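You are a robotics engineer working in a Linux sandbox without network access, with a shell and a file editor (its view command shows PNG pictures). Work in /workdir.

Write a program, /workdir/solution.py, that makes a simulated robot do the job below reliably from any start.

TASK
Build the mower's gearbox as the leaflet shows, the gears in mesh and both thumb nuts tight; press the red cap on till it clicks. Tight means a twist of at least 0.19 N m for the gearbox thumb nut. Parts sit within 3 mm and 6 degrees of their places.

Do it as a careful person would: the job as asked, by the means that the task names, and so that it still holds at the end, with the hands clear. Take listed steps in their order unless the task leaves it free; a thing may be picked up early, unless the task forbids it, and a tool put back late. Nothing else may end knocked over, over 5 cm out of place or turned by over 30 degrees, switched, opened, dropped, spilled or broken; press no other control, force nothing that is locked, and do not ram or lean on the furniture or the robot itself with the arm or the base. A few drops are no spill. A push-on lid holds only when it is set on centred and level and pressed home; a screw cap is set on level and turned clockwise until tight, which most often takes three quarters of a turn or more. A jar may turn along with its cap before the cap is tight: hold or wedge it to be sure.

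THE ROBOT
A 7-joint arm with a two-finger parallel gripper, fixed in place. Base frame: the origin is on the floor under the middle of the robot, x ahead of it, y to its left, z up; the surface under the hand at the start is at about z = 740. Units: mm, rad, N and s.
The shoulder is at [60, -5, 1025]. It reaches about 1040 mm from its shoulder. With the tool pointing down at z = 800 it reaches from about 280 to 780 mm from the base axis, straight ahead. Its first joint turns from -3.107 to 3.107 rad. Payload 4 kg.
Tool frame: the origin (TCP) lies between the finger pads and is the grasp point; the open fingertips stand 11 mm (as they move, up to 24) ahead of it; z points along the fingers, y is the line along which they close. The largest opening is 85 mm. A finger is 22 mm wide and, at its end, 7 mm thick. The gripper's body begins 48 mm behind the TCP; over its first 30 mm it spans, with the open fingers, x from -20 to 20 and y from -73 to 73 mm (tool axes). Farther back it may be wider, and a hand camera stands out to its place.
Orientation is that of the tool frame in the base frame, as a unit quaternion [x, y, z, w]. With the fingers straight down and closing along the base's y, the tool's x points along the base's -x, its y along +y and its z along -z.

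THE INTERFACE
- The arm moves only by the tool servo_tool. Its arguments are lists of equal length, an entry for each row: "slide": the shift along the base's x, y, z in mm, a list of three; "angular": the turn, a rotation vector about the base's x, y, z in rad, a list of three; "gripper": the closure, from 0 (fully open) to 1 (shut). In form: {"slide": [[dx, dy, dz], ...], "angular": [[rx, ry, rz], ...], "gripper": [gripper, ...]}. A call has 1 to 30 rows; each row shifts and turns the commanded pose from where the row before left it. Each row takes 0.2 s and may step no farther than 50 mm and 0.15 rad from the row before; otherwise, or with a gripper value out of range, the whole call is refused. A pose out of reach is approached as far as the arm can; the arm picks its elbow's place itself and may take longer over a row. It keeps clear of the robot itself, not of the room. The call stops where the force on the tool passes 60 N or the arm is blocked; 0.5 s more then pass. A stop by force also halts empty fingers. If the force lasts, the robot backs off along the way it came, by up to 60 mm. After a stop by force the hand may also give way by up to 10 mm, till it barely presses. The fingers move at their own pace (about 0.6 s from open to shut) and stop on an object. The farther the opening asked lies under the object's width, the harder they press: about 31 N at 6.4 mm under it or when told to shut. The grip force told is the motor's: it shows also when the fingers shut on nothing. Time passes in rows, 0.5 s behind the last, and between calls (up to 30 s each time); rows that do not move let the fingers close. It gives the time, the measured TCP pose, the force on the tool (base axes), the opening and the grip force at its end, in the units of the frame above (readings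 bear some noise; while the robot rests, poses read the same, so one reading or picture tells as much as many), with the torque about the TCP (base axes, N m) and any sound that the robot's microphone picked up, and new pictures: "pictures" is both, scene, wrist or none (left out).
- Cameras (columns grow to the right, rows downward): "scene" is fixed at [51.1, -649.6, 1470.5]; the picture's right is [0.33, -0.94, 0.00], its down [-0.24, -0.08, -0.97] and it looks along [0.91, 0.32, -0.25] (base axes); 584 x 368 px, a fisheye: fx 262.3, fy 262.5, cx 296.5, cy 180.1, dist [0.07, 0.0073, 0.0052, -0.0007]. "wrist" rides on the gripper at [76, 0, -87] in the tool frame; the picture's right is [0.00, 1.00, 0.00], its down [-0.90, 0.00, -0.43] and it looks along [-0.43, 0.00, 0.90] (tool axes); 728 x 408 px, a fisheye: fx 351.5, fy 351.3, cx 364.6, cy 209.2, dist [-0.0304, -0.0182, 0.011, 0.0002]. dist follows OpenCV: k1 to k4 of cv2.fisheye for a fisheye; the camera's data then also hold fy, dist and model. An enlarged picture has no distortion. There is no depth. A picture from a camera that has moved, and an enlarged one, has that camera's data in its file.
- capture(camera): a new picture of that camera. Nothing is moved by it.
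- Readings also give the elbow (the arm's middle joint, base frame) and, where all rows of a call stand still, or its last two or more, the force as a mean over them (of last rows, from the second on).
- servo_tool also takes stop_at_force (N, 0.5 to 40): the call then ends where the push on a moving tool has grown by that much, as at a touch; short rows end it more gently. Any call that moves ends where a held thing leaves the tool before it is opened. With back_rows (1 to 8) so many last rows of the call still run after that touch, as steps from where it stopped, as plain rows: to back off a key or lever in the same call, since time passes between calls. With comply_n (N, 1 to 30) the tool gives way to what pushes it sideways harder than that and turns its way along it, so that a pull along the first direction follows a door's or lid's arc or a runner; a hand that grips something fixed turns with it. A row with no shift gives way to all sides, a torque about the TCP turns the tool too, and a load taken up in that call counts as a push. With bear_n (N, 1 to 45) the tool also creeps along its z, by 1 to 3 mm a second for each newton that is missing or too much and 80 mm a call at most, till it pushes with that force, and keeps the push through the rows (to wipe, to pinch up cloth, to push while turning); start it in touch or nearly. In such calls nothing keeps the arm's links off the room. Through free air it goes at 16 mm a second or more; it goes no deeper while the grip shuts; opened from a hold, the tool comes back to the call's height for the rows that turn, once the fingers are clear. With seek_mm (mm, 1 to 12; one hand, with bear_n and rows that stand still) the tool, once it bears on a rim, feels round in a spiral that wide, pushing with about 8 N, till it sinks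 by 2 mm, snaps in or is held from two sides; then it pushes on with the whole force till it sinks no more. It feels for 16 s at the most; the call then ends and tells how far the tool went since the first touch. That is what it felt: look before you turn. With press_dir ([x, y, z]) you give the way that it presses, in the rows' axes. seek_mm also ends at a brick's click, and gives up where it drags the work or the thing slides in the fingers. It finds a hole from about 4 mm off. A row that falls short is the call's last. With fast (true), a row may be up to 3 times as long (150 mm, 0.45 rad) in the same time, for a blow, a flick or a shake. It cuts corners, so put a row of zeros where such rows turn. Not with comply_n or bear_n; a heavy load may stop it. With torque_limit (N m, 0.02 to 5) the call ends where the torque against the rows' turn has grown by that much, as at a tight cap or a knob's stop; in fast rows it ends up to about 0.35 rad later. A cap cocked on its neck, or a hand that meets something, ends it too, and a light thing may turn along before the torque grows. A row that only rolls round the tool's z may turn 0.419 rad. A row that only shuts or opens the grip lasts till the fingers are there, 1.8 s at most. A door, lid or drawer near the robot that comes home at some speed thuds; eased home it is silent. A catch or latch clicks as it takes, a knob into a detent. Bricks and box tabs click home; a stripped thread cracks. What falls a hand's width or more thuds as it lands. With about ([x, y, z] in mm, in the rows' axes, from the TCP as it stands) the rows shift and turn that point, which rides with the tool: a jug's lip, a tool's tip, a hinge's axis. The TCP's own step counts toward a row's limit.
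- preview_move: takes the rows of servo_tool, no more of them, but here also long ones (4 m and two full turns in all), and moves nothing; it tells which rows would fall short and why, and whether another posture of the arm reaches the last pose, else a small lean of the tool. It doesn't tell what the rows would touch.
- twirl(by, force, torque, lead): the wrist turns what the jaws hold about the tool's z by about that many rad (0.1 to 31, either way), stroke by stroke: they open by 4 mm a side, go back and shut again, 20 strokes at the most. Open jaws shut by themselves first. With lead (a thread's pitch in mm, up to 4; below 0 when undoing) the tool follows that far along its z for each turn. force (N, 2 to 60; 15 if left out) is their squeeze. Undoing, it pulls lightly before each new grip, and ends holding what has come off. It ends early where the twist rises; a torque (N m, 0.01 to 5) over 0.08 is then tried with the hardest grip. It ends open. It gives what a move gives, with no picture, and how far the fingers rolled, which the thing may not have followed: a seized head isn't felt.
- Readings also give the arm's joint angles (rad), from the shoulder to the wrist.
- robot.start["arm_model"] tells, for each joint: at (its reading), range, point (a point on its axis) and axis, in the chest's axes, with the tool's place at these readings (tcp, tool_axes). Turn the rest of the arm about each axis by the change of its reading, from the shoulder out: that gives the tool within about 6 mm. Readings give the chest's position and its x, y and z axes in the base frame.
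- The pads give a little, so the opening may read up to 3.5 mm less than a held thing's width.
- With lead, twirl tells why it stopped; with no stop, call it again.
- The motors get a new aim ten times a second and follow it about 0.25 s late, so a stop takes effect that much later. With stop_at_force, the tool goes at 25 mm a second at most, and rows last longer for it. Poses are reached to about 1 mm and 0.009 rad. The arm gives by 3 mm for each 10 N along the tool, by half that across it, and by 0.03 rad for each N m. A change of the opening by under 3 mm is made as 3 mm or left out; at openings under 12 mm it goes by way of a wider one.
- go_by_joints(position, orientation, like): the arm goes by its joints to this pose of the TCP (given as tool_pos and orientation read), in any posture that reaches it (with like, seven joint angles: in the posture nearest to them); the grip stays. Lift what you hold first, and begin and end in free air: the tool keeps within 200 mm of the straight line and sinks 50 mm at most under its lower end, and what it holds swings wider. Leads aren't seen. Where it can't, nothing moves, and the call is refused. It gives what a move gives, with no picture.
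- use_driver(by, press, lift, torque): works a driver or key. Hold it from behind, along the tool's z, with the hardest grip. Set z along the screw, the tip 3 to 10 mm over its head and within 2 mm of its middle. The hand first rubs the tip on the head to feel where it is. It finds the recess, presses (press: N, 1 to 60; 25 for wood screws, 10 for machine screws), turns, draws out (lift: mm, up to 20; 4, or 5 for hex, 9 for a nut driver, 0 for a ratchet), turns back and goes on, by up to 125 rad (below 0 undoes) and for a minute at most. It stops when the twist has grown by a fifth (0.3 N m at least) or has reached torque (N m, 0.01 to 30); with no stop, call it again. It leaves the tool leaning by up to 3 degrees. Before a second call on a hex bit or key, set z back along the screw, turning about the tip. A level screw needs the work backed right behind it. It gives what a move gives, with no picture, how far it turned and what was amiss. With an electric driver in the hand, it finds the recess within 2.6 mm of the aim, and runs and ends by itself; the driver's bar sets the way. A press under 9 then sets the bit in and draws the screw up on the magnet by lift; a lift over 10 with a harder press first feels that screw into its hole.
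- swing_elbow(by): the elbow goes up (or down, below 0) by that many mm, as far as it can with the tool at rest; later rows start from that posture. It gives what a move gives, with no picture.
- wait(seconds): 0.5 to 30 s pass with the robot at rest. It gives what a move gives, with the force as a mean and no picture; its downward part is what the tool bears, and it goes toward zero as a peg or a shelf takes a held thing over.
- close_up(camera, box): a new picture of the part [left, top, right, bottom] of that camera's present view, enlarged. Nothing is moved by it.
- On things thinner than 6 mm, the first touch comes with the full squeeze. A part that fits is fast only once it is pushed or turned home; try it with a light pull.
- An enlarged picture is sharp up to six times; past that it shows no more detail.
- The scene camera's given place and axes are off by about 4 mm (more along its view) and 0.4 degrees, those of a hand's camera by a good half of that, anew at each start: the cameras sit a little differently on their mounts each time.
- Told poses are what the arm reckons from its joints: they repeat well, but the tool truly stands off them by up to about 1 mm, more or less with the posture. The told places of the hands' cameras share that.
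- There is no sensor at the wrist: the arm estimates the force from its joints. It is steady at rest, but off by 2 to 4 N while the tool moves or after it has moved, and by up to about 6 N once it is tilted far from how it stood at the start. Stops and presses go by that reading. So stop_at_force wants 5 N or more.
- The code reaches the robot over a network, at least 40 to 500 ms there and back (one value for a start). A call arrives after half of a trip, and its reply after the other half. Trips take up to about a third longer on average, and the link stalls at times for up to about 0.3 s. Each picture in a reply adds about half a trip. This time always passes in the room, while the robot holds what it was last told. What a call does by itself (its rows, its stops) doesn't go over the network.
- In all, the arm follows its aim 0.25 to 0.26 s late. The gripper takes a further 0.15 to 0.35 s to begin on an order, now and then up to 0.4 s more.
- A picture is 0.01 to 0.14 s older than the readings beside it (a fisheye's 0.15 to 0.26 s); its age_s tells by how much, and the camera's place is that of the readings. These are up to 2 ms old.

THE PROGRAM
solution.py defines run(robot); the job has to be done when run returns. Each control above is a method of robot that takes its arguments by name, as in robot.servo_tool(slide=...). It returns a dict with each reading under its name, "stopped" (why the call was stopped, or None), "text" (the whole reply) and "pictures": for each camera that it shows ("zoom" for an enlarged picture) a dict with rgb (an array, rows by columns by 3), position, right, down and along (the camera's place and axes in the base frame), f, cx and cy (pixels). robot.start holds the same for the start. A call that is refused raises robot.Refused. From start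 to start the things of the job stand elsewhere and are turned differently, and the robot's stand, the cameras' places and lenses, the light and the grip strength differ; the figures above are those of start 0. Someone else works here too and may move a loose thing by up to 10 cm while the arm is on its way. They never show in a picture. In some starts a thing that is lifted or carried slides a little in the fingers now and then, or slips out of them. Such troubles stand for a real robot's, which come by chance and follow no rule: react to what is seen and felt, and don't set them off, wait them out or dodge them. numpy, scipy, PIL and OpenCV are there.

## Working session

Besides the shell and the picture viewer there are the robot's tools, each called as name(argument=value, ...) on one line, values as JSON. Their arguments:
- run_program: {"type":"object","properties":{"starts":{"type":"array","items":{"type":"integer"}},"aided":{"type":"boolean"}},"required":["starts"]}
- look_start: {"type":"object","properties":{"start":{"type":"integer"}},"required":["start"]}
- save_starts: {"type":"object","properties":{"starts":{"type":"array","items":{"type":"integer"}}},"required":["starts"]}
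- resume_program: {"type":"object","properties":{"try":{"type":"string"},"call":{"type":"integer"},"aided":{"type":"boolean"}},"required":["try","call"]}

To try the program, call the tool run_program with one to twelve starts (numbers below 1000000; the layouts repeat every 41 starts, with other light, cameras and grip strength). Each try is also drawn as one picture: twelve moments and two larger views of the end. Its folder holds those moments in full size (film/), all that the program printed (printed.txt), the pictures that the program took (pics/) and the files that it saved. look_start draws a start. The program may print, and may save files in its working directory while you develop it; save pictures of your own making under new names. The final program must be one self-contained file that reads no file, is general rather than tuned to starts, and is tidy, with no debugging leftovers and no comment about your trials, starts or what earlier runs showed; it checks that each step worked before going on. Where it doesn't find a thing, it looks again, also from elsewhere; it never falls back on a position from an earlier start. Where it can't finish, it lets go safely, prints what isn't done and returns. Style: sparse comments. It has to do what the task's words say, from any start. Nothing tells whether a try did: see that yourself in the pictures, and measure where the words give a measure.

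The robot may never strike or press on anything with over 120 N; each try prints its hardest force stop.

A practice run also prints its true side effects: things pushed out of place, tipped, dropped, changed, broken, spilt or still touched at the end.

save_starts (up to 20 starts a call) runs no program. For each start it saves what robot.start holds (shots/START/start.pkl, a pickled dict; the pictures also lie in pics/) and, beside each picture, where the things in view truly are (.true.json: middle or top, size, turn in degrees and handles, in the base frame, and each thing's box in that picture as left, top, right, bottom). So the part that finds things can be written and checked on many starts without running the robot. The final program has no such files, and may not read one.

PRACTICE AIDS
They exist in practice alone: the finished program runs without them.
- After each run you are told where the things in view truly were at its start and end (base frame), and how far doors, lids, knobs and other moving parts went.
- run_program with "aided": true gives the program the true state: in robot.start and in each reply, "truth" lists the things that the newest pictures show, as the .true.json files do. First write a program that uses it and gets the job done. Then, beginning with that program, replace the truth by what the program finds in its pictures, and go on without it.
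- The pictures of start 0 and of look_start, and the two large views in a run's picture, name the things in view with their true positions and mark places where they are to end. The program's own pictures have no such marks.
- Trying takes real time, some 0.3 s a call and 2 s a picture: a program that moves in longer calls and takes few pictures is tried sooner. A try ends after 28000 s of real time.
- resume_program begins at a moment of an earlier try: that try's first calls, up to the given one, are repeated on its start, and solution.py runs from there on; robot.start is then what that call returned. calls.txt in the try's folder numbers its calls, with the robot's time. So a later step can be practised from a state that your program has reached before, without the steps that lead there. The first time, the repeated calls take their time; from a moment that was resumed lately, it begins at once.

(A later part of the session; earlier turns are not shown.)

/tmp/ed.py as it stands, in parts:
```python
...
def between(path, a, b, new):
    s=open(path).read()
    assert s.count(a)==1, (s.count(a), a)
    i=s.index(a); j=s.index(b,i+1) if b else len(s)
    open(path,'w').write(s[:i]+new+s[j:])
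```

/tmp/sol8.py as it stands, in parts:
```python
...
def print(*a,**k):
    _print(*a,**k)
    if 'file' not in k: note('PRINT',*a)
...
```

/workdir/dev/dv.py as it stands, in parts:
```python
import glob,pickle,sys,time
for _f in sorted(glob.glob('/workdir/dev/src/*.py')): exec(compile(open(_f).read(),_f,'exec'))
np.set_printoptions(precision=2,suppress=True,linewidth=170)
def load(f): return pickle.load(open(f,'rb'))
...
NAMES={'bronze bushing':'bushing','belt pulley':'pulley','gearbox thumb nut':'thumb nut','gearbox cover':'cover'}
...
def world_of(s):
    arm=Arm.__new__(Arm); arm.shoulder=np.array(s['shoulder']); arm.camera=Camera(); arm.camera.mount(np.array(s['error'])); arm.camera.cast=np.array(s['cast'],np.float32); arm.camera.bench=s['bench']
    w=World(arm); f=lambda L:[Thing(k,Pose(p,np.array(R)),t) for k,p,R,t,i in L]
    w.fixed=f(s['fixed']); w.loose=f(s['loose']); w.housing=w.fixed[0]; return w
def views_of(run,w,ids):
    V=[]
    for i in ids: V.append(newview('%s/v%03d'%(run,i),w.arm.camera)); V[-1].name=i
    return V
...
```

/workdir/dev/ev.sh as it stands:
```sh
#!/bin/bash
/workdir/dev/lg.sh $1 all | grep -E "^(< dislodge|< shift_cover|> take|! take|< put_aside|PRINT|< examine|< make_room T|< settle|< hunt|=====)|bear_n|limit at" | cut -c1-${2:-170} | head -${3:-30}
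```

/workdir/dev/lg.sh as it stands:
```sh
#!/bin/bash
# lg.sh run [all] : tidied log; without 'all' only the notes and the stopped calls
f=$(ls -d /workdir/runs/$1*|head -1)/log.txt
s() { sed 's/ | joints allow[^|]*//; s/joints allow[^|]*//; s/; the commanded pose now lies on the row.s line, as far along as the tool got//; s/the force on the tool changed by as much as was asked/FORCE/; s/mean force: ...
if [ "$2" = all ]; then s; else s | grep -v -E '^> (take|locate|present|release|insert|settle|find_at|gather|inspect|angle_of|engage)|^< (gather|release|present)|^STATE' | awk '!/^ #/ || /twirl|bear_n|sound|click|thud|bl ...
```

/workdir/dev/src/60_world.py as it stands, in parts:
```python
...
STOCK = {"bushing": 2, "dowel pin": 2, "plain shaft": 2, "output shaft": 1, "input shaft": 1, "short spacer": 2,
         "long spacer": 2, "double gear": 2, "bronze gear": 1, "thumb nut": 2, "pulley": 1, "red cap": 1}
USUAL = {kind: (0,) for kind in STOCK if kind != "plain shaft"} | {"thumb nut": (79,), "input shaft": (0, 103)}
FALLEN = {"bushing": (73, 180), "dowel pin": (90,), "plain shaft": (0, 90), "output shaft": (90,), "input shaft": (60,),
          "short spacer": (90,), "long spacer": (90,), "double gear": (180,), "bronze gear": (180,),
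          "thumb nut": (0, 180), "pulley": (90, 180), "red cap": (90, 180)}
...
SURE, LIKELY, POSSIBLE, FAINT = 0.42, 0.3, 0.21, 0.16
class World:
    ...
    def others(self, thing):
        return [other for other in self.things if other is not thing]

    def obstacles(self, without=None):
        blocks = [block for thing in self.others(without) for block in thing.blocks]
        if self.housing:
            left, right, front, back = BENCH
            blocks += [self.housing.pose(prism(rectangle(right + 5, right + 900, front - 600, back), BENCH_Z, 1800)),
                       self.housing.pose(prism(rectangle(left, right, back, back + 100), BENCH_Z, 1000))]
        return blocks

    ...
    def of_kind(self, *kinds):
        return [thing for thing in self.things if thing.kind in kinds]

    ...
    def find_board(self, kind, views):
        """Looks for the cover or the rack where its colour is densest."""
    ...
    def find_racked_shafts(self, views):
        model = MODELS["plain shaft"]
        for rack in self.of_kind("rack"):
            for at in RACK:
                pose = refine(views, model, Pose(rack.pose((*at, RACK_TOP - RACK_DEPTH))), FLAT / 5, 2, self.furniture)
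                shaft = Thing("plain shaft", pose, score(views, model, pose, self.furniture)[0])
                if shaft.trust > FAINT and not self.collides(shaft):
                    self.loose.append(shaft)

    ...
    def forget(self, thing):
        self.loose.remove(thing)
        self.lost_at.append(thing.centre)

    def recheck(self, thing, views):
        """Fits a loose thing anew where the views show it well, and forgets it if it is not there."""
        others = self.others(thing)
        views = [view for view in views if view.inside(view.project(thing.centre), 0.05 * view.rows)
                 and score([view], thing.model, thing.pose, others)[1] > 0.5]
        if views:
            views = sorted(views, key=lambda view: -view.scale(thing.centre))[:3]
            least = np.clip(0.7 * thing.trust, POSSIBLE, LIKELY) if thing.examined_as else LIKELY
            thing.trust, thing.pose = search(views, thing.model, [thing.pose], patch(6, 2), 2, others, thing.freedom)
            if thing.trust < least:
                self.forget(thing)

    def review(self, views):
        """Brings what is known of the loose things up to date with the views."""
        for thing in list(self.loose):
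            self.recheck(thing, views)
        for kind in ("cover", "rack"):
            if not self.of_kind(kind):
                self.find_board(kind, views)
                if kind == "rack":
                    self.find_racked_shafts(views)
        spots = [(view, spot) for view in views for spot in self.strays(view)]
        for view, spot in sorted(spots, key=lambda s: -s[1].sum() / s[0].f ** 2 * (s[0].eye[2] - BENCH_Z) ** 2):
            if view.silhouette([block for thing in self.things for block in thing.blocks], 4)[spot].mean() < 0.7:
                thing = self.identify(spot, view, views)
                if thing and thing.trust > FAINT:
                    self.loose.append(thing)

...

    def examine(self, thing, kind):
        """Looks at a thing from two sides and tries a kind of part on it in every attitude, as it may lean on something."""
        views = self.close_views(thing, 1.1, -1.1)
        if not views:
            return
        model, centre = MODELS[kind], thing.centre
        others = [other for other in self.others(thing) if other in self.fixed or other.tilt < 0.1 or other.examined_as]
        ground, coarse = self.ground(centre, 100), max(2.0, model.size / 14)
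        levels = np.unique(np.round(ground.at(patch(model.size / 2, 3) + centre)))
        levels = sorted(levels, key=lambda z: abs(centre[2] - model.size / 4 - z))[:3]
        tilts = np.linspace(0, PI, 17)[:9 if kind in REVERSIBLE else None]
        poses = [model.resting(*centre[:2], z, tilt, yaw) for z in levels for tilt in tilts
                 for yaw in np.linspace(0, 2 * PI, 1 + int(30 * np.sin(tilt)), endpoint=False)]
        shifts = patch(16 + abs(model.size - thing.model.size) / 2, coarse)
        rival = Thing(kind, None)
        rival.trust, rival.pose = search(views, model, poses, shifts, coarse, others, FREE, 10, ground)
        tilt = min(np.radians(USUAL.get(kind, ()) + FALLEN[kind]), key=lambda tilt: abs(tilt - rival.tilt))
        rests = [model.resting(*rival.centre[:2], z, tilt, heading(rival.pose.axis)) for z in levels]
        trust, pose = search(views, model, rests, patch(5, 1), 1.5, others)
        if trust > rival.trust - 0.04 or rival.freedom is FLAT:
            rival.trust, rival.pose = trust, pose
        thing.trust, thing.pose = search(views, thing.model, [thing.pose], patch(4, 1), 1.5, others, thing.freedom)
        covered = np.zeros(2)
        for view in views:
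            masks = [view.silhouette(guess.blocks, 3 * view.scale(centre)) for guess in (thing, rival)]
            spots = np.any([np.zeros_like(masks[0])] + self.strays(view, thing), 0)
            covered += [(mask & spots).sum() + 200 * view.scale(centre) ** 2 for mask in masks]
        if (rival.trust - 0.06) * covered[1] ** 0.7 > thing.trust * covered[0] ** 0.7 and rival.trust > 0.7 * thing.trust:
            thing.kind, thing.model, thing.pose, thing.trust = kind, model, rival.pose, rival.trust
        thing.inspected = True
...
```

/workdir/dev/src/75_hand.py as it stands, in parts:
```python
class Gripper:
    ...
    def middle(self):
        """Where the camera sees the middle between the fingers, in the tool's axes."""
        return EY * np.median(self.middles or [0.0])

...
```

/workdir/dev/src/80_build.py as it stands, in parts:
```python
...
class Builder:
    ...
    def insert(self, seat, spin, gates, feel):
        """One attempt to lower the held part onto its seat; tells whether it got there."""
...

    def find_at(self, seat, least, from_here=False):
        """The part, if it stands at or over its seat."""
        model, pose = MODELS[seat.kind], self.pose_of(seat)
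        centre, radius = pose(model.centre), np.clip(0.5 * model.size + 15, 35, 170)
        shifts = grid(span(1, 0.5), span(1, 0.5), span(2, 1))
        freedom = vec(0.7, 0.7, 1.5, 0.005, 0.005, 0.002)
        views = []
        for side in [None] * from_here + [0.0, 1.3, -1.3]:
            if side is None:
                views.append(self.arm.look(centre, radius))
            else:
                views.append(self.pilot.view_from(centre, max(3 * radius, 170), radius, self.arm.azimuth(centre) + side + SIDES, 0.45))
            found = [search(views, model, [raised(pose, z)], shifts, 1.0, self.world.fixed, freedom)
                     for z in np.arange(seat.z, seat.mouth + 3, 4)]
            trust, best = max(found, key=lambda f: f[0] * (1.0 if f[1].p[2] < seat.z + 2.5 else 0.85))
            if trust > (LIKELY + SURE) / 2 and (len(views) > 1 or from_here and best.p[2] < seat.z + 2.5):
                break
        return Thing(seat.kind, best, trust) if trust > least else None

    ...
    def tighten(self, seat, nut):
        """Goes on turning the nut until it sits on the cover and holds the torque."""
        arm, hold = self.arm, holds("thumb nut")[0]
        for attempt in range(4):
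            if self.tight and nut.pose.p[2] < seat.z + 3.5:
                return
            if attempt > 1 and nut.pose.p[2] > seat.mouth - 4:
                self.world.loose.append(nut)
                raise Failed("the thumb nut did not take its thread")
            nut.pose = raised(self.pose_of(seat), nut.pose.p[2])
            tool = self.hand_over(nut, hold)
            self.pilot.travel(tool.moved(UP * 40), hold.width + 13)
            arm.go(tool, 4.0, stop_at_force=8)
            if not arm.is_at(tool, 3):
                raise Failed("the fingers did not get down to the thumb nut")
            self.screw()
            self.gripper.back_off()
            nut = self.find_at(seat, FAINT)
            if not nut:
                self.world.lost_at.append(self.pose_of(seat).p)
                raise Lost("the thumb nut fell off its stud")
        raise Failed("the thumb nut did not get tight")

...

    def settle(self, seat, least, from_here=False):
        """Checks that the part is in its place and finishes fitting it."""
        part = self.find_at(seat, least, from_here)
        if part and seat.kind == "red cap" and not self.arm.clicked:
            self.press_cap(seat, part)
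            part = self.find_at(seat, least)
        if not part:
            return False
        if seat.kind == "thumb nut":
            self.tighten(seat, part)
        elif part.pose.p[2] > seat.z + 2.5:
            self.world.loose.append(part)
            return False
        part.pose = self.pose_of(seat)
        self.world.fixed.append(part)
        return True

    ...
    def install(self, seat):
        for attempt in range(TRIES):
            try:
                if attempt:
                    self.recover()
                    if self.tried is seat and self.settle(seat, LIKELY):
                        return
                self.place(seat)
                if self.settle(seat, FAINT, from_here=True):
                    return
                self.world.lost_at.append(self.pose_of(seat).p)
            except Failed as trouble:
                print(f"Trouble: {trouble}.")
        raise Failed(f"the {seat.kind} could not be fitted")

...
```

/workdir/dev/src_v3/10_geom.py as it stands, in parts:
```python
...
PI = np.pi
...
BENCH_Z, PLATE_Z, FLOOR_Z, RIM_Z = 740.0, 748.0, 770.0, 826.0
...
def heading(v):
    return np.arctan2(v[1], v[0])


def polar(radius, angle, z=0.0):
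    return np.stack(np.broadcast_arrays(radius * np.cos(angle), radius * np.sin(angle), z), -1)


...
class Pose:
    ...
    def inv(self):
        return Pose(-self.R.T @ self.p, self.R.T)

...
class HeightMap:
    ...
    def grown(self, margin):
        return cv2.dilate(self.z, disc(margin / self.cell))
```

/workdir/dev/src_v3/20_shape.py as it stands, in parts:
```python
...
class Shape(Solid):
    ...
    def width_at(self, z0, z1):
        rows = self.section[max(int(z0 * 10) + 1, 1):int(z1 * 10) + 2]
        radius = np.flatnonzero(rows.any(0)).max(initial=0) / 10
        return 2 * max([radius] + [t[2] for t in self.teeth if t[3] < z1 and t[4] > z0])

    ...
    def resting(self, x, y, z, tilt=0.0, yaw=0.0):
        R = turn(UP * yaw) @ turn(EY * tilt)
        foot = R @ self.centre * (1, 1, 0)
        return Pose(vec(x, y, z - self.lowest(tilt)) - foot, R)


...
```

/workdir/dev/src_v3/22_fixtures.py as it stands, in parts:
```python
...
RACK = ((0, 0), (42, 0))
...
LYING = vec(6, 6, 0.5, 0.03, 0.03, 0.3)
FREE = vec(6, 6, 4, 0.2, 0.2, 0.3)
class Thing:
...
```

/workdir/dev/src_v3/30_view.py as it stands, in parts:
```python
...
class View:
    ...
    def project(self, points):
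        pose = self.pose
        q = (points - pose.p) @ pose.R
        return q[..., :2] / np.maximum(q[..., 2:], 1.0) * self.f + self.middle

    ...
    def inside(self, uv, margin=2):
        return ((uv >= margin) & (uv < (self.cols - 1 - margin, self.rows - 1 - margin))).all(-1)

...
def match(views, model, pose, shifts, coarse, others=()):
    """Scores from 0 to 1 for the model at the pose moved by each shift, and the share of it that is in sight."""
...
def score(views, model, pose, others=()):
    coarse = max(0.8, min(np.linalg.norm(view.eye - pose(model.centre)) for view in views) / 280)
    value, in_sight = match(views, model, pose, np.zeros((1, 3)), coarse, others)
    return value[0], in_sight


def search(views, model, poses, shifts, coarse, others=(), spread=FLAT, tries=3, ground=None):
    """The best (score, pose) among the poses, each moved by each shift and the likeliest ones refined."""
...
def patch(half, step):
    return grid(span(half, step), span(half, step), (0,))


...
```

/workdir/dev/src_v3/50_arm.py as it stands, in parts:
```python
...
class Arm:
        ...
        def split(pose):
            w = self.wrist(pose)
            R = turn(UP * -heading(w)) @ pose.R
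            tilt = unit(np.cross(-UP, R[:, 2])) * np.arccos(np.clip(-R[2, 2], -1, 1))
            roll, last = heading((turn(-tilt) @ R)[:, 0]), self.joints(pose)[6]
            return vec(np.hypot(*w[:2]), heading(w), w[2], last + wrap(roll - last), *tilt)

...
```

```bash
cd /workdir && cat > dev/t14.py <<'EOF'
from dv import *
run='/workdir/runs/'+sys.argv[1]; kind=sys.argv[2]; prev=None
for f in sorted(glob.glob(run+'/v*.pkl'))[:int(sys.argv[3])]:
    d=load(f); s=d['state']
    if not s or not s['fixed']: continue
    H=Pose(s['fixed'][0][1],np.array(s['fixed'][0][2]))
    cur=[(H.inv(np.array(p))[:2].round(-1).tolist(),round(t,2)) for k,p,R,t,i in s['loose'] if k==kind]
    if cur!=prev: print(f[-8:-4],cur)
    prev=cur
EOF
cd dev; python t14.py 033_start22 "plain shaft" 120; ./ev.sh 033_start22 150 400 | awk '/===== 2 /,/===== 4 /' | grep -v -E "hunt|shift_cover" | cut -c1-135 | head -50
```

```text
v003 []
v018 [([300.0, -80.0], 0.41), ([340.0, -70.0], 0.28)]
v019 [([300.0, -80.0], 0.61), ([340.0, -70.0], 0.89)]
v047 [([300.0, -80.0], 0.42)]
v054 [([300.0, -80.0], 0.57)]
v061 [([300.0, -80.0], 0.57), ([0.0, 0.0], 0.83)]
v063 [([300.0, -80.0], 0.57), ([-40.0, -10.0], 0.54)]
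v069 [([300.0, -80.0], 0.57), ([-30.0, -10.0], 0.39)]
v070 [([300.0, -80.0], 0.57)]
v118 [([300.0, -80.0], 0.62)]
===== 2 dowel pin t 805.5
< put_aside False <dowel pin [ 54.9 -62.2 762. ] tilt 0 trust 0.52> true [ 55.4 -62.8 762. ] tilt 0 z [748.0, 776.0] yaw 151 20s
 #345 t855 8 rows [0. 0. 0.] [0. 0. 0.] g0.29 {'bear_n': 6, 'press_dir': [0, 0, -1]} -> [ 76.2 -32.6 792.9] F [1.0, -1.2, 6.1] w 60.8 1
< examine None <dowel pin [ 47.6 -85. 744. ] tilt 90 trust 0.31> true [ 47.6 -87.6 744. ] tilt 90 z [739.0, 749.0] yaw 70 16s
< dislodge True <dowel pin [ 47.6 -85. 744. ] tilt 90 trust 0.31> true [ 47.6 -87.6 744. ] tilt 90 z [739.0, 749.0] yaw 70 30s
> take <dowel pin [473.8 28.5 754. ] tilt 0 trust 0.75> <plan 0.73 lean -5 x 0 holdcost 0.33 open 24>
< settle True 2s
===== 3 dowel pin t 994.7
< examine None <dowel pin [ 46.5 -86.9 744.3] tilt 90 trust 0.57> true [ 47.6 -87.6 744. ] tilt 90 z [739.0, 749.0] yaw 70 14s
> take <dowel pin [ 46.7 -86.8 744. ] tilt 90 trust 0.58> <plan 3.15 lean 0 x 10 holdcost 1.66 open 44>
< put_aside True <dowel pin [-160. -20. 744.] tilt 90 trust 0.58> true [-159.6 -20.3 775. ] tilt 90 z [769.0, 780.0] yaw 112 20s
< examine None <dowel pin [-162. -17.2 744.1] tilt 90 trust 0.67> true [-161. -17.4 744. ] tilt 90 z [739.0, 749.0] yaw -68 9s
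> take <dowel pin [-162.1 -17.1 744. ] tilt 90 trust 0.61> <plan 3.57 lean 42 x -7 holdcost 1.59 open 24>
< settle True 1s
===== 4 plain shaft t 1201.7
```

```bash
cd /workdir && dev/lg.sh 033_start22 all | awk '/===== 2 /{exit} {print}' | grep -E "^(=====|PRINT|< (inspect|examine|gather|hunt|overview|circuit)|stock)" | cut -c1-150 | head -40; cat > dev/t10.py <<'EOF'
from dv import *
run='/workdir/runs/033_start22'; s=load(run+'/v046.pkl')['state']; w=world_of(s); H=w.housing.pose
V=views_of(run,w,list(range(37,47))); ims=[]
th=[t for t in w.loose if t.kind=='plain shaft']
for v in V:
    print(v.name,[(v.inside(v.project(t.centre), 0.05 * v.rows),np.round(score([v],t.model,t.pose,w.others(t)),2)) for t in th])
EOF
cd dev && python t10.py
```

```text
< overview [v003 v004 v005 v006 v007 v008] 27s
< gather [<bushing [-151.1 15.7 751. ] tilt 0 trust 0.76> <bushing [-382. -37. 751.] tilt 0 trust 0.78>] 0s
< inspect [v018] <plain shaft [302.1 -79.1 788. ] tilt 0 trust 0.61> true [302.1 -79.2 788. ] tilt 0 z [748.0, 828.0] yaw 11 8s
< inspect [v019] <thumb nut [-94.8 42.5 751.8] tilt 80 trust 0.69> no truth 4s
< inspect [v020] <thumb nut [-157.5 114.5 751.7] tilt 79 trust 0.60> no truth 3s
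< examine None <thumb nut [-95. 42.3 751.5] tilt 80 trust 0.64> no truth 10s
< examine None <thumb nut [-157.3 114.3 751.7] tilt 79 trust 0.65> no truth 11s
< hunt [<dowel pin [ 42. -60.8 840. ] tilt 0 trust 0.37> <dowel pin [ -1.8 -8.4 784. ] tilt 0 trust 0.36> <dowel pin [-100.9 -155.5 759. ] tilt 0 trus
< examine None <dowel pin [ 35.9 -58.7 836.6] tilt 21 trust 0.38> true [ 55.4 -62.8 762. ] tilt 0 z [748.0, 776.0] yaw 151 12s
< examine None <dowel pin [ 1.8 3.5 782.1] tilt 21 trust 0.21> true [ 55.4 -62.8 762. ] tilt 0 z [748.0, 776.0] yaw 151 11s
< examine None <dowel pin [ -97.8 -152.4 757. ] tilt 24 trust 0.30> true [ 55.4 -62.8 762. ] tilt 0 z [748.0, 776.0] yaw 151 10s
< hunt [<dowel pin [125.5 87.7 744. ] tilt 90 trust 0.28> <dowel pin [323.4 -45.4 744. ] tilt 90 trust 0.26> <dowel pin [ -1.8 2.9 774. ] tilt 90 trus
< examine None <dowel pin [125.3 63.2 759.8] tilt 47 trust 0.15> true [ 55.4 -62.8 762. ] tilt 0 z [748.0, 776.0] yaw 151 15s
< examine None <dowel pin [304.7 -49.8 750.8] tilt 46 trust 0.24> true [474. 27.5 754. ] tilt 0 z [740.0, 768.0] yaw -79 12s
< examine None <dowel pin [ 1.2 6.1 781.5] tilt 22 trust 0.23> true [ 55.4 -62.8 762. ] tilt 0 z [748.0, 776.0] yaw 151 9s
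< overview [v037 v038 v039 v040 v041 v042] 25s
< inspect [v047] <input shaft [210.8 356.7 755.6] tilt 103 trust 0.00> true [ 488. -215.8 794. ] tilt 0 z [740.0, 848.0] yaw 6 3s
< inspect [v048] <input shaft [ -1.6 391.1 755.6] tilt 103 trust 0.00> true [ 488. -215.8 794. ] tilt 0 z [740.0, 848.0] yaw 6 3s
< hunt [<dowel pin [ 54.7 -62.2 762. ] tilt 0 trust 0.34> <dowel pin [-100.9 -155.5 759. ] tilt 0 trust 0.33> <dowel pin [-57. -72. 762.] tilt 0 trust
< examine None <dowel pin [ 54.6 -62.1 762. ] tilt 0 trust 0.65> true [ 55.4 -62.8 762. ] tilt 0 z [748.0, 776.0] yaw 151 11s
< gather [<dowel pin [473.4 27.9 754. ] tilt 0 trust 0.78> <dowel pin [ 54.6 -62.1 762. ] tilt 0 trust 0.65>] 224s
< inspect [v056] <bronze gear [ 343.1 -210.8 749.5] tilt 0 trust 0.79> true [ 343.8 -211.5 749. ] tilt 0 z [740.0, 759.0] yaw -87 4s
< examine None <thumb nut [-94.9 42.2 751.7] tilt 78 trust 0.61> no truth 14s
< examine None <thumb nut [-157.4 114.8 751.6] tilt 80 trust 0.62> no truth 15s
< hunt [] 0s
< hunt [<plain shaft [ 1. 2.9 810. ] tilt 0 trust 0.83> <plain shaft [344.6 -72.3 804. ] tilt 0 trust 0.73> <plain shaft [ 90.1 -83.4 746. ] tilt 90 t
< examine None <plain shaft [-18.8 5. 861.9] tilt 35 trust 0.54> true [302.1 -79.2 788. ] tilt 0 z [748.0, 828.0] yaw 11 15s
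< gather [<plain shaft [304.9 -79.4 788. ] tilt 0 trust 0.57> <plain shaft [-18.8 5. 861.9] tilt 35 trust 0.54>] 199s
< gather [<output shaft [380.6 74.4 780. ] tilt 0 trust 0.49>] 0s
< gather [<input shaft [ 488.2 -215. 794. ] tilt 0 trust 0.72>] 0s
< gather [<short spacer [-215.5 121.1 744.5] tilt 0 trust 0.90> <short spacer [-165.5 -114. 744.5] tilt 0 trust 0.64>] 0s
< gather [<long spacer [-356.6 -185.9 751. ] tilt 0 trust 0.84> <long spacer [-188.3 208.8 751. ] tilt 0 trust 0.84>] 0s
< gather [<double gear [-285.6 -79.2 752. ] tilt 0 trust 0.87> <double gear [-278.2 -203.1 752. ] tilt 0 trust 0.91>] 0s
< gather [<bronze gear [ 343.1 -210.8 749.5] tilt 0 trust 0.79>] 0s
< examine None <thumb nut [-95. 42.3 752. ] tilt 79 trust 0.65> no truth 17s
< examine None <thumb nut [-157.5 114.4 751.9] tilt 80 trust 0.63> no truth 14s
< gather [<thumb nut [-95. 42.3 752. ] tilt 79 trust 0.65> <thumb nut [-157.5 114.4 751.9] tilt 80 trust 0.63>] 30s
< gather [<pulley [518.6 117.3 748.9] tilt 0 trust 0.83>] 0s
< gather [<red cap [392.3 25.5 746.2] tilt 0 trust 0.83>] 0s
stock: missing {}
37 [(np.False_, array([0., 0.])), (np.False_, array([0., 0.]))]
38 [(np.False_, array([0., 0.])), (np.False_, array([0., 0.]))]
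39 [(np.True_, array([0.42, 0.79])), (np.False_, array([0.07, 0.01]))]
40 [(np.True_, array([0.39, 0.79])), (np.True_, array([0.27, 0.81]))]
41 [(np.False_, array([0., 0.])), (np.True_, array([0., 0.]))]
42 [(np.False_, array([0., 0.])), (np.False_, array([0., 0.]))]
43 [(np.False_, array([0., 0.])), (np.False_, array([0.35, 0.47]))]
44 [(np.False_, array([0., 0.])), (np.False_, array([0., 0.]))]
45 [(np.False_, array([0., 0.])), (np.False_, array([0., 0.]))]
46 [(np.False_, array([0., 0.])), (np.False_, array([0., 0.]))]
```

```bash
cd /workdir && sed -n 1,135p dev/src/20_shape.py
```

```text
# ---------------------------------------------------------------- part models

COLOURS = ("brass", "orange", "red", "cream", "black", "steel", "green", "wood", "bench")


class Solid:
    clarity = 1.0  # how much of its outline shows in a good picture; polish and teeth lower it

    def marks(self, eye):
        return *self.edges(eye, self.size / 24), *self.skin(eye, self.size / 18)

    def hides(self, points, eye):
        """Which points the solid hides from the eye, all in its own axes."""
        way = unit(eye - points)
        middle = np.sum((self.centre - points) * way, 1)
        near = np.maximum(middle - self.size / 2, self.slack)
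        far = np.minimum(middle + self.size / 2, np.linalg.norm(eye - points, axis=1))
        steps = near[:, None] + np.maximum(far - near, 0)[:, None] * np.linspace(0, 1, 48) ** 2
        return self.holds(points[:, None] + way[:, None] * steps[..., None]).any(1)


class Shape(Solid):
    """A turned part. The outline runs out along the bottom, up and back in along the top;
    each corner is (radius, height, colour of the next face[, "hex"])."""
    slack = 0.25

    def __init__(self, outline, teeth=(), clarity=1.0):
        self.clarity = clarity
        self.rz = np.array([c[:2] for c in outline], float)
        self.colours = [c[2] for c in outline]
        self.hexagonal = [len(c) > 3 for c in outline]
        self.teeth = teeth
        self.height = self.rz[:, 1].max()
        self.radius = max([self.rz[:, 0].max()] + [t[2] for t in teeth])
        self.size = np.hypot(self.height, 2 * self.radius)
        self.centre = vec(0, 0, self.height / 2)
        self.run = np.roll(self.rz, -1, 0) - self.rz
        self.normal = unit(self.run[:, ::-1] * (1, -1))
        section = np.zeros((int(self.height * 10) + 3, int(self.radius * 10) + 3), np.uint8)
        cv2.fillPoly(section, [np.round((self.rz * 10 + (0, 1)) * 8).astype(np.int32)], 1, shift=3)
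        for _, root, tip, z0, z1 in teeth:
            section[int(z0 * 10) + 5:int(z1 * 10) - 20, int(root * 10) - 3:int(tip * 10) - 20] = 1
        self.section = section.astype(bool)

    def holds(self, q):
        rows = np.clip(np.round(q[..., 2] * 10 + 1).astype(int), 0, self.section.shape[0] - 1)
        cols = np.minimum(np.round(np.hypot(q[..., 0], q[..., 1]) * 10).astype(int), self.section.shape[1] - 1)
        return self.section[rows, cols]

    @cached_property
    def blocks(self):
        """Convex pieces that make up the envelope."""
        levels = np.unique(np.round(np.r_[self.hull[:, 1], np.arange(0, self.height, 14)]))
        pieces = []
        for z0, z1 in zip(levels[:-1], levels[1:]):
            radius = self.width_at(z0 + 0.45, z1 - 0.55) / 2
            if pieces and abs(pieces[-1][0] - radius) < 0.8 and z1 - pieces[-1][1] < 17:
                radius, z0 = max(radius, pieces[-1][0]), pieces.pop()[1]
            pieces.append((radius, z0, z1))
        return [prism(circle(0, 0, radius), z0, z1) for radius, z0, z1 in pieces]

    @cached_property
    def kernel(self):
        """Points a little way inside the envelope."""
        return np.vstack([polar(self.width_at(z, z) / 2 - 2.5, np.arange(6) * PI / 3, z)
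                          for z in np.linspace(2.5, self.height - 2.5, int(self.height / 10) + 2)])

    def edges(self, eye, step):
        """Points and tangents of the round edges and silhouettes that show from the eye."""
        pieces = []
        for i, (r, z) in enumerate(self.rz):
            if r == 0:
                continue
            if not self.hexagonal[i]:
                P, T = ring(UP * z, r, step)
                out = unit(self.normal[i] + self.normal[i - 1])
                pieces.append((P, T, np.cross(T, UP) * out[0] + UP * out[1]))
            (dr, dz), (nr, nz) = self.run[i], self.normal[i]
            if dz > 2 and not (self.hexagonal[i] and self.hexagonal[(i + 1) % len(self.rz)]):
                cosine = (r * nr - nz * (eye[2] - z)) / (nr * np.hypot(*eye[:2]) + 1e-9)
                for side in (-1, 1) if abs(cosine) < 0.95 else ():
                    a = heading(eye) + side * np.arccos(cosine)
                    P, T = polyline(np.array([polar(r, a, z), polar(r + dr, a, z + dz)]), step)
                    pieces.append((P, T, np.tile(polar(nr, a, nz), (len(P), 1))))
        P, T, out = join(pieces)
        show = ~self.hides(P + 0.2 * out, eye)
        return P[show], T[show]

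    def skin(self, eye, step):
        """Surface points that show from the eye, with their colours."""
        pieces = []
        for (r, z), (dr, dz), (nr, nz), colour in zip(self.rz, self.run, self.normal, self.colours):
            length = np.hypot(dr, dz)
            if colour is None or length < 2:
                continue
            n = max(1, int(length / step))
            for t in (np.arange(n) + 0.5) / n:
                P, T = ring(UP * (z + t * dz), r + t * dr, step)
                out = np.cross(T, UP) * nr + UP * nz
                facing = np.sum(out * unit(eye - P), 1) > 0.3
                pieces.append((P[facing] + 0.15 * out[facing], np.full(facing.sum(), COLOURS.index(colour))))
        P, colour = join(pieces)
        show = ~self.hides(P, eye)
        return P[show], colour[show]

    @lru_cache(maxsize=4096)
    def stock_marks(self, slope, nearness):
        eye, step = turn(EY * slope * 0.05)[:, 2] * 1.2 ** nearness + self.centre, max(self.size / 24, 2.0)
        return *self.edges(eye, step), *self.skin(eye, 1.3 * step)

    def marks(self, eye):
        """Sparse edges and skin, for scoring many poses."""
        way = eye - self.centre
        P, T, S, colour = self.stock_marks(round(np.arccos(unit(way)[2]) / 0.05), round(np.log(np.linalg.norm(way)) / np.log(1.2)))
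        R = turn(UP * -heading(way))
        return P @ R, T @ R, S @ R, colour

    def tooth_edges(self, which):
        count, root, tip, _, z = self.teeth[which]
        flank = np.array([(root + 0.8, 1.9, z - 2.5), (tip - 3.2, 1.7, z - 2.5), (tip - 0.2, 0.6, z - 2.5)])
        ridge = np.array([(root + 0.5, 0, z), (tip - 1.2, 0, z)])
        P, T = join([polyline(line, 1.0) for line in (flank, flank * (1, -1, 1), ridge)])
        spins = [turn(UP * 2 * PI * k / count) for k in range(count)]
        return join([(P @ R.T, T @ R.T) for R in spins])

    def hex_edges(self):
        rings = [(r, z) for (r, z), flag in zip(self.rz, self.hexagonal) if flag]
        r, z = max(rings, key=lambda c: (round(c[0], 1), c[1]))
        corners = polar(r / np.cos(PI / 6), np.arange(7) * PI / 3, z)
        return join([polyline(corners, 0.5)] + [polyline(np.array([c, c - 6 * UP]), 1.0) for c in corners[:6]])

    @cached_property
    def hull(self):
        """(radius, height) corners of the envelope, teeth included."""
```

```bash
cd /workdir && python - <<'EOF'
import sys; sys.path.insert(0,'/workdir/dev'); from ed import *
W='dev/src/60_world.py'
between(W,'        rival = Thing(kind, None)\n','        thing.trust, thing.pose = search(views, thing.model, [thing.pose], patch(4, 1)','''        trust, pose = search(views, model, poses, shifts, coarse, others, FREE, 10, ground)
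        leaning = Thing(kind, pose, trust - 0.04)
        tilt = min(np.radians(USUAL.get(kind, ()) + FALLEN[kind]), key=lambda tilt: abs(tilt - leaning.tilt))
        rests = [model.resting(*leaning.centre[:2], z, tilt, heading(pose.axis)) for z in levels]
        trust, pose = search(views, model, rests, patch(5, 1), 1.5, others, ground=ground)
        guesses = [Thing(kind, pose, trust)] + [leaning] * (leaning.freedom is LYING)
        rival = max((guess for guess in guesses if self.can_rest(guess, thing)), key=lambda guess: guess.trust,
                    default=Thing(kind, pose, 0.0))
''')
sub(W,'''    def examine(self, thing, kind):''','''    def can_rest(self, guess, instead_of):
        """Whether a part in that pose would be borne on all sides of its middle."""
        model, centre = guess.model, guess.centre
        skin = guess.pose(np.vstack([polar(model.width_at(z, z) / 2, np.arange(12) * PI / 6, z)
                                     for z in np.linspace(0.5, model.height - 0.5, 24)]))
        ground = HeightMap(self.obstacles(instead_of), centre - model.size, centre + model.size, 1.0, BENCH_Z)
        touching = (skin - centre)[ground.at(skin, ground.grown(3)) > skin[:, 2] - 4, :2].astype(np.float32)
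        return len(touching) > 0 and cv2.pointPolygonTest(cv2.convexHull(touching), (0, 0), True) > -0.15 * model.size - 2

    def examine(self, thing, kind):''')
sub(W,'''        for rack in self.of_kind("rack"):
            for at in RACK:''','''        for rack in self.of_kind("rack") * (len(self.of_kind("plain shaft")) < STOCK["plain shaft"]):
            for at in RACK:''')
sub(W,'''                self.find_board(kind, views)
                if kind == "rack":
                    self.find_racked_shafts(views)
''','''                self.find_board(kind, views)
        self.find_racked_shafts(views)
''')
sub(W,'''            least = np.clip(0.7 * thing.trust, POSSIBLE, LIKELY) if thing.examined_as else LIKELY
            thing.trust, thing.pose = search(views, thing.model, [thing.pose], patch(6, 2), 2, others, thing.freedom)
            if thing.trust < least:
                self.forget(thing)
''','''            least = np.clip(0.7 * thing.trust, POSSIBLE, LIKELY) if thing.examined_as else LIKELY
            far = np.linalg.norm(views[0].eye - thing.centre) > 350
            thing.trust, thing.pose = search(views, thing.model, [thing.pose], patch(6, 2), 2, others, thing.freedom)
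            if thing.trust < (FAINT if far else least):
                self.forget(thing)
            elif thing.trust < least:
                thing.inspected = False
''')
B='dev/src/80_build.py'
sub(B,'def find_at(self, seat, least, from_here=False):','def find_at(self, seat, from_here=False):')
sub(B,'if trust > least else None','if trust > 0.9 * LIKELY else None')
sub(B,'nut = self.find_at(seat, FAINT)','nut = self.find_at(seat)')
sub(B,'def settle(self, seat, least, from_here=False):','def settle(self, seat, from_here=False):')
sub(B,'part = self.find_at(seat, least, from_here)','part = self.find_at(seat, from_here)')
sub(B,'part = self.find_at(seat, least)','part = self.find_at(seat)')
sub(B,'self.settle(seat, LIKELY)','self.settle(seat)')
sub(B,'self.settle(seat, FAINT, from_here=True)','self.settle(seat, from_here=True)')
EOF
cat > dev/t15.py <<'EOF'
from dv import *
import re,multiprocessing as mp
ev=[]
for run in sys.argv[1:]:
    run='/workdir/runs/'+run; cur=None
    for l in open(run+'/log.txt'):
        m=re.match(r'> examine <(.*?) \[(.*?)\] tilt \d+ trust \S+ (.*)',l)
        if m: cur=[run,m[1],np.array(m[2].split(),float),m[3].strip(),[]]
        m=re.search(r'look v(\d+)',l)
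        if m and cur: cur[4].append(int(m[1]))
        if l.startswith('< examine') and cur:
            if len(cur[4])==2 and 'thumb nut' not in l: ev.append(cur+[l[15:].strip()])
            cur=None
def one(e):
    run,k0,c,kind,ids,old=e
    w=world_of(load(run+'/v%03d.pkl'%ids[1])['state']); V=views_of(run,w,ids); H=w.housing.pose
    th=min(w.loose,key=lambda t:np.linalg.norm(H.inv(t.centre)-c)); w.close_views=lambda *a:V
    w.examine(th,kind)
    T=[t for v in V for t in v.truth or [] if NAMES.get(t['name'],t['name'])==th.kind]
    m=re.match(r'<(.*?) \[(.*?)\] tilt (\d+) trust ([\d.]+)',old)
    d=lambda p:min([np.linalg.norm(p-t['centre']) for t in T]+[999])
    return '%s v%d %s old %s %.0fmm | new %.2f %.0fmm tilt %.0f'%(run[-11:],ids[0],th.kind,m[4],d(H(np.array(m[2].split(),float))),th.trust,d(th.centre),np.degrees(th.tilt)),float(m[4]),d(H(np.array(m[2].split(),float))),th.trust,d(th.centre)
rng=np.random.default_rng(0); ev=[ev[i] for i in sorted(rng.permutation(len(ev))[:70])]
with mp.Pool(2) as p: R=p.map(one,ev)
print('true old/new',sum(r[1]>.42 and r[2]<5 for r in R),sum(r[3]>.42 and r[4]<5 for r in R),'phantom old/new',sum(r[1]>.42 and r[2]>=5 for r in R),sum(r[3]>.42 and r[4]>=5 for r in R),len(R))
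for r in R:
    if (r[1]>.42 and r[2]<5)!=(r[3]>.42 and r[4]<5) or r[3]>.42 and r[4]>=5: print(r[0])
EOF
cd dev && time python t15.py 033_start22 032_start22 031_start21 031_start19 033_start25 022_start9 027_start7 030_start9
```

```text
true old/new 14 15 phantom old/new 34 25 70
033_start22 v123 plain shaft old 0.62 64mm | new 0.58 64mm tilt 91
033_start22 v146 plain shaft old 0.47 85mm | new 0.47 85mm tilt 0
033_start22 v160 plain shaft old 0.47 92mm | new 0.43 92mm tilt 35
033_start22 v205 plain shaft old 0.46 89mm | new 0.42 89mm tilt 37
033_start22 v245 plain shaft old 0.52 88mm | new 0.48 87mm tilt 39
033_start22 v281 plain shaft old 0.48 109mm | new 0.44 109mm tilt 90
033_start22 v284 plain shaft old 0.68 116mm | new 0.68 116mm tilt 90
033_start22 v331 plain shaft old 0.76 117mm | new 0.76 117mm tilt 90
033_start22 v334 plain shaft old 0.57 115mm | new 0.43 106mm tilt 90
033_start22 v337 plain shaft old 0.78 115mm | new 0.78 115mm tilt 90
033_start22 v340 plain shaft old 0.51 106mm | new 0.51 106mm tilt 90
033_start22 v343 plain shaft old 0.57 107mm | new 0.57 107mm tilt 91
033_start22 v352 plain shaft old 0.64 115mm | new 0.64 115mm tilt 91
033_start22 v355 plain shaft old 0.80 116mm | new 0.63 110mm tilt 90
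033_start22 v361 plain shaft old 0.79 115mm | new 0.79 115mm tilt 90
033_start22 v364 plain shaft old 0.82 114mm | new 0.70 105mm tilt 90
033_start22 v379 plain shaft old 0.83 115mm | new 0.70 105mm tilt 90
033_start22 v382 plain shaft old 0.81 115mm | new 0.81 115mm tilt 91
033_start22 v385 plain shaft old 0.81 115mm | new 0.65 111mm tilt 90
033_start22 v388 plain shaft old 0.81 115mm | new 0.81 115mm tilt 91
033_start22 v391 plain shaft old 0.59 106mm | new 0.59 106mm tilt 90
033_start22 v394 plain shaft old 0.78 115mm | new 0.70 105mm tilt 90
033_start22 v397 plain shaft old 0.83 115mm | new 0.83 115mm tilt 90
033_start22 v400 plain shaft old 0.82 115mm | new 0.82 115mm tilt 91
033_start22 v403 plain shaft old 0.71 113mm | new 0.61 106mm tilt 91
032_start22 v56 dowel pin old 0.60 6mm | new 0.54 1mm tilt 90
real	2m24.707s
user	4m34.458s
sys	0m1.186s
```

```bash
cd /workdir && sed -n 1,158p dev/src/50_arm.py | sed -n '/^class Arm/,$p' | head -100; sed -n '/def route/,/def view_from/p;' dev/src/55_motion.py; grep -h -B3 "held thing left" runs/03*/log.txt | grep -E "^  #" | sed 's/F \[.*//; s/->.*\[/-> [/' | cut -c1-110 | tail -44 | awk 'NR%1==0' | head -0; for f in runs/0[23]*/log.txt; do awk -v f=$f '/^< take/{t0=t; k=$4" "$5} /^  #[0-9]+ t/{t=substr($2,2)} /held thing left/{match($0,/-> \[[^]]*\]/); print substr(f,6,11),k,t-t0"s",substr($0,RSTART,RLENGTH)}' $f; done
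```

```text
class Arm:
    def __init__(self, robot):
        self.robot = robot
        self.reading = robot.start
        self.shoulder = (np.array(robot.start["chest position"]) + robot.start["arm_model"]["point"][0]) * (1, 1, 0)
        self.shoulder[2] = robot.start["chest position"][2]
        self.lens = robot.start["pictures"]["wrist"]
        self.lens_at = self.pose.inv(self.lens["position"])
        self.camera = Camera()
        self.closure = 0.0
        self.at_rest = True
        self.clicked = False

    @property
    def pose(self):
        return Pose(self.reading["tool_pos"], Rotation.from_quat(self.reading["orientation"]).as_matrix())

    @property
    def opening(self):
        return float(np.clip(self.reading["grip_width"], 0, FULL_OPENING))

    @property
    def force(self):
        return np.array(self.reading["wrist_force"])

    def azimuth(self, point):
        return heading(point - self.shoulder)

    def wrist(self, pose):
        return pose.p - WRIST_BACK * pose.axis - self.shoulder

    def joints(self, pose):
        """The elbow-up posture for a pose."""
        w = self.wrist(pose)
        d = np.clip(np.linalg.norm(w), 120, UPPER_ARM + FOREARM - 0.1)
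        lift = np.arctan2(np.hypot(*w[:2]), w[2]) - np.arccos((UPPER_ARM ** 2 + d ** 2 - FOREARM ** 2) / (2 * UPPER_ARM * d))
        elbow = np.arccos((d ** 2 - UPPER_ARM ** 2 - FOREARM ** 2) / (2 * UPPER_ARM * FOREARM))
        M = (turn(UP * heading(w)) @ turn(EY * (lift + elbow))).T @ pose.R
        return vec(heading(w), lift, 0, elbow, -heading(M[:, 2]), np.arccos(np.clip(M[2, 2], -1, 1)),
                   np.arctan2(M[2, 1], M[2, 0]))

    def ease(self, pose):
        """From 1 well inside the joints' ranges down to 0 at their ends, and below that beyond them."""
        q = self.joints(pose)
        return min(1.0, (729 - np.linalg.norm(self.wrist(pose))) / 40, (q[1] - 0.03) / 0.15, (2.47 - q[3]) / 0.2,
                   (1.5 - abs(q[4])) / 0.6, (q[5] - 0.2) / 0.3, (1.98 - q[5]) / 0.15, (2.7 - abs(q[6])) / 0.3)

    def within_reach(self, pose):
        """The pose, shifted towards or away from the robot as far as the arm needs."""
        outward = unit(self.wrist(pose) * (1, 1, 0))
        for _ in range(90):
            q = self.joints(pose)
            if np.linalg.norm(self.wrist(pose)) > 728 or q[5] > 1.98:
                pose = pose.moved(-4 * outward)
            elif q[1] < 0.06 or q[3] > 2.47:
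                pose = pose.moved(4 * outward)
            else:
                break
        return pose

    def swing(self, start, end):
        """Poses from start to end round the robot, rolling the way that the last joint allows."""
        def split(pose):
            w = self.wrist(pose)
            R = turn(UP * -heading(w)) @ pose.R
            tilt = unit(np.cross(-UP, R[:, 2])) * np.arccos(np.clip(-R[2, 2], -1, 1))
            roll, last = heading((turn(-tilt) @ R)[:, 0]), self.joints(pose)[6]
            return vec(np.hypot(*w[:2]), heading(w), w[2], last + wrap(roll - last), *tilt)

        a, b = split(start), split(end)
        change = np.abs(b - a)
        length = np.linalg.norm(change[:3] * (1, max(a[0], b[0]), 1)) + WRIST_BACK * np.linalg.norm(change[4:])
        poses = []
        for s in np.linspace(a, b, int(max(length / 40, (change[1] + change[3]) / 0.13)) + 2)[1:]:
            R = turn(UP * s[1]) @ turn(s[4:]) @ facing(s[3])
            poses.append(Pose(self.shoulder + polar(*s[:3]) + WRIST_BACK * R[:, 2], R))
        return poses

    def call(self, control, **arguments):
        self.reading = getattr(self.robot, control)(**arguments)
        self.at_rest = control == "wait"
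        self.clicked |= any(sound in str(self.reading.get("heard")) for sound in ("click", "snap"))
        if control == "twirl":
            self.closure = 1 - self.opening / FULL_OPENING
        return self.reading["stopped"]

    def rows(self, rows, **options):
        """Runs (shift, turn) rows; gives the reason if they were stopped."""
        for first in range(0, len(rows), 30):
            part = rows[first:first + 30]
            stopped = self.call("servo_tool", slide=[np.asarray(r[0], float).tolist() for r in part],
                                angular=[np.asarray(r[1], float).tolist() for r in part],
                                gripper=[self.closure] * len(part), **options)
            if stopped:
                return stopped
        return None

    @staticmethod
    def stretch(shift=(0, 0, 0), spin=(0, 0, 0), step=SLOW, swivel=0.14):
        shift, spin = np.array(shift, float), np.array(spin, float)
    def route(self, target, opening, load):
        """The lowest clear way to the target: the poses up and across, and those down."""
        arm, start = self.arm, self.arm.pose
        room = HeightMap(self.obstacles(), arm.shoulder - 1400, arm.shoulder + 1400, 4.0, BENCH_Z)
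        tops = room.grown(20) + 18
        openings = np.linspace(arm.opening, opening, int(abs(opening - arm.opening) / 30) + 2)
        points = np.vstack([hand_points(round(width))[::3] for width in openings] + [load])

        def plumb(pose):
            return any(np.linalg.norm((pose.p - end.p)[:2]) < 3 and np.allclose(pose.R, end.R, atol=0.02) for end in (start, target))

        def intrusion(pose):
            P = pose(points)
            return max(0.0, np.max(room.at(P, tops) - P[:, 2]))

        routes = []
        for height in np.arange(min(start.p[2], target.p[2]), max(1130, start.p[2] + 1), 35):
            up, down = self.rise(start, height), self.rise(target, height)
            across = arm.swing(up[-1], down[-1])
            checked = [pose for pose in up + across + down if not plumb(pose)] + down[-1:] * int(np.ptp(openings) > 2)
            routes.append((sum(map(intrusion, checked)), up + across, down[::-1] + [target]))
            if routes[-1][0] == 0:
                break
        return min(routes, key=lambda route: route[0])[1:]

    def travel(self, target, opening=None, load=np.zeros((0, 3))):
        """Goes up, across and down to the target, and sets the opening before it goes down.
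        load holds points of what is carried, in the tool's axes."""
        arm = self.arm
        self.untwist()
        for _ in range(3):
            across, down = self.route(target, arm.opening if opening is None else opening, load)
            stopped = arm.follow([(pose, FAST) for pose in across])
            if not stopped and not self.untwist() and arm.is_at(across[-1], 15):
                if opening is not None:
                    arm.set_opening(opening)
                stopped = arm.follow([(pose, SLOW if pose.p[2] < target.p[2] + 35 else 2 * SLOW) for pose in down], rest=2)
                if not stopped and arm.is_at(target, 8):
                    return
            if stopped:
                break
        raise Failed(f"the hand did not get through ({stopped or 'out of reach'})")

    def view_from(self, target, distance, radius, yaws=None, slant=0.0, lowest=0.0, without=None):
020_start0/ <dowel pin 2s -> [173.9  99.4 911.5]
021_start0/ <short spacer 50s -> [ 106.2 -172.2  800.5]
021_start0/ <pulley [ 3s -> [324.5 -98.2 928.4]
021_start10 <long spacer 50s -> [ -99.7 -170.   791.5]
022_start7/ <dowel pin 3s -> [161.1 -17.7 911.2]
022_start9/ <output shaft 3s -> [312.7 101.7 906.5]
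029_start7/ <dowel pin 3s -> [133.  -93.5 895.7]
030_start17 <thumb nut 13s -> [-330.5 -190.9  791.4]
030_start9/ <pulley [302. 3s -> [290.5  98.3 926.2]
031_start19 <bushing [ 2s -> [ 23.5 115.3 902.2]
031_start19 <thumb nut 6s -> [-177.9 -122.2  815. ]
031_start19 <thumb nut 1s -> [-257.3 -114.7  852.1]
031_start21 <output shaft 91s -> [220.2 153.  827.2]
031_start21 <thumb nut 1s -> [-200.   -82.6  912.5]
031_start21 <pulley [ 2s -> [ 388.6 -186.4  926.7]
033_start25  289s -> [-177.4  149.   807.4]
033_start25 <thumb nut 11s -> [-315.7  -83.5  866.3]
033_start29 <thumb nut 1s -> [-259.7   99.8  907.2]
```

```bash
cd /workdir && ls dev dev/src runs | head -120 && wc -l dev/src/*.py && cat dev/mk.sh
```

```text
dev:
a.png
b.png
ba.py
c.png
c1.py
c2.py
cal24.pkl
cal24b.pkl
devlib.py
dims.py
dims2.py
dv.py
e1.py
e2.py
e3.py
e4.py
ed.py
ev.sh
h2.py
h3.py
h4.py
h5.py
hand1.py
leaf.png
lg.sh
m_scene_0.png
m_scene_12.png
m_scene_18.png
m_scene_6.png
m_wrist_0.png
m_wrist_12.png
m_wrist_18.png
m_wrist_6.png
mk.sh
mkres.sh
mont.py
n1.py
n2.py
n3.py
n4.py
p1.py
p2.py
p3.py
p4.py
p5.py
p6.py
p7.py
p8.py
p9.py
rect.py
s1.py
s2.py
s3.py
s4.py
s5.py
scatter.png
sm.sh
src
src_v1
src_v2
src_v3
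t1.py
t10.py
t11.py
t12.py
t13.py
t14.py
t15.py
t2.py
t3.py
t4.py
t5.py
t6.py
t7.py
t8.py
t9.py
tri.py
tstat.py
xlib.py

dev/src:
10_geom.py
20_shape.py
22_fixtures.py
25_hand.py
30_view.py
50_arm.py
55_motion.py
60_world.py
70_grip.py
75_hand.py
78_fetch.py
80_build.py

runs:
002_start1
004_start1
005_start1
006_start24
007_start24
008_start24
009_start24
010_start0
010_start14
010_start21
011_start13
011_start6
012_start0
012_start12
012_start14
012_start21
012_start3
012_start7
013_start12
013_start14
013_start24
013_start6
014_start24
015_start24
   169 dev/src/10_geom.py
   195 dev/src/20_shape.py
   128 dev/src/22_fixtures.py
    72 dev/src/25_hand.py
   301 dev/src/30_view.py
   158 dev/src/50_arm.py
   116 dev/src/55_motion.py
   453 dev/src/60_world.py
   121 dev/src/70_grip.py
   128 dev/src/75_hand.py
   220 dev/src/78_fetch.py
   290 dev/src/80_build.py
  2351 total
#!/bin/bash
# usage: mk.sh [extra files...]  -> solution.py
cd /workdir
first=1
: > solution.py
for f in dev/src/*.py "$@"; do
  [ $first = 1 ] || echo >> solution.py
  first=0
  cat $f >> solution.py
done
python -m py_compile solution.py && wc -l solution.py
```

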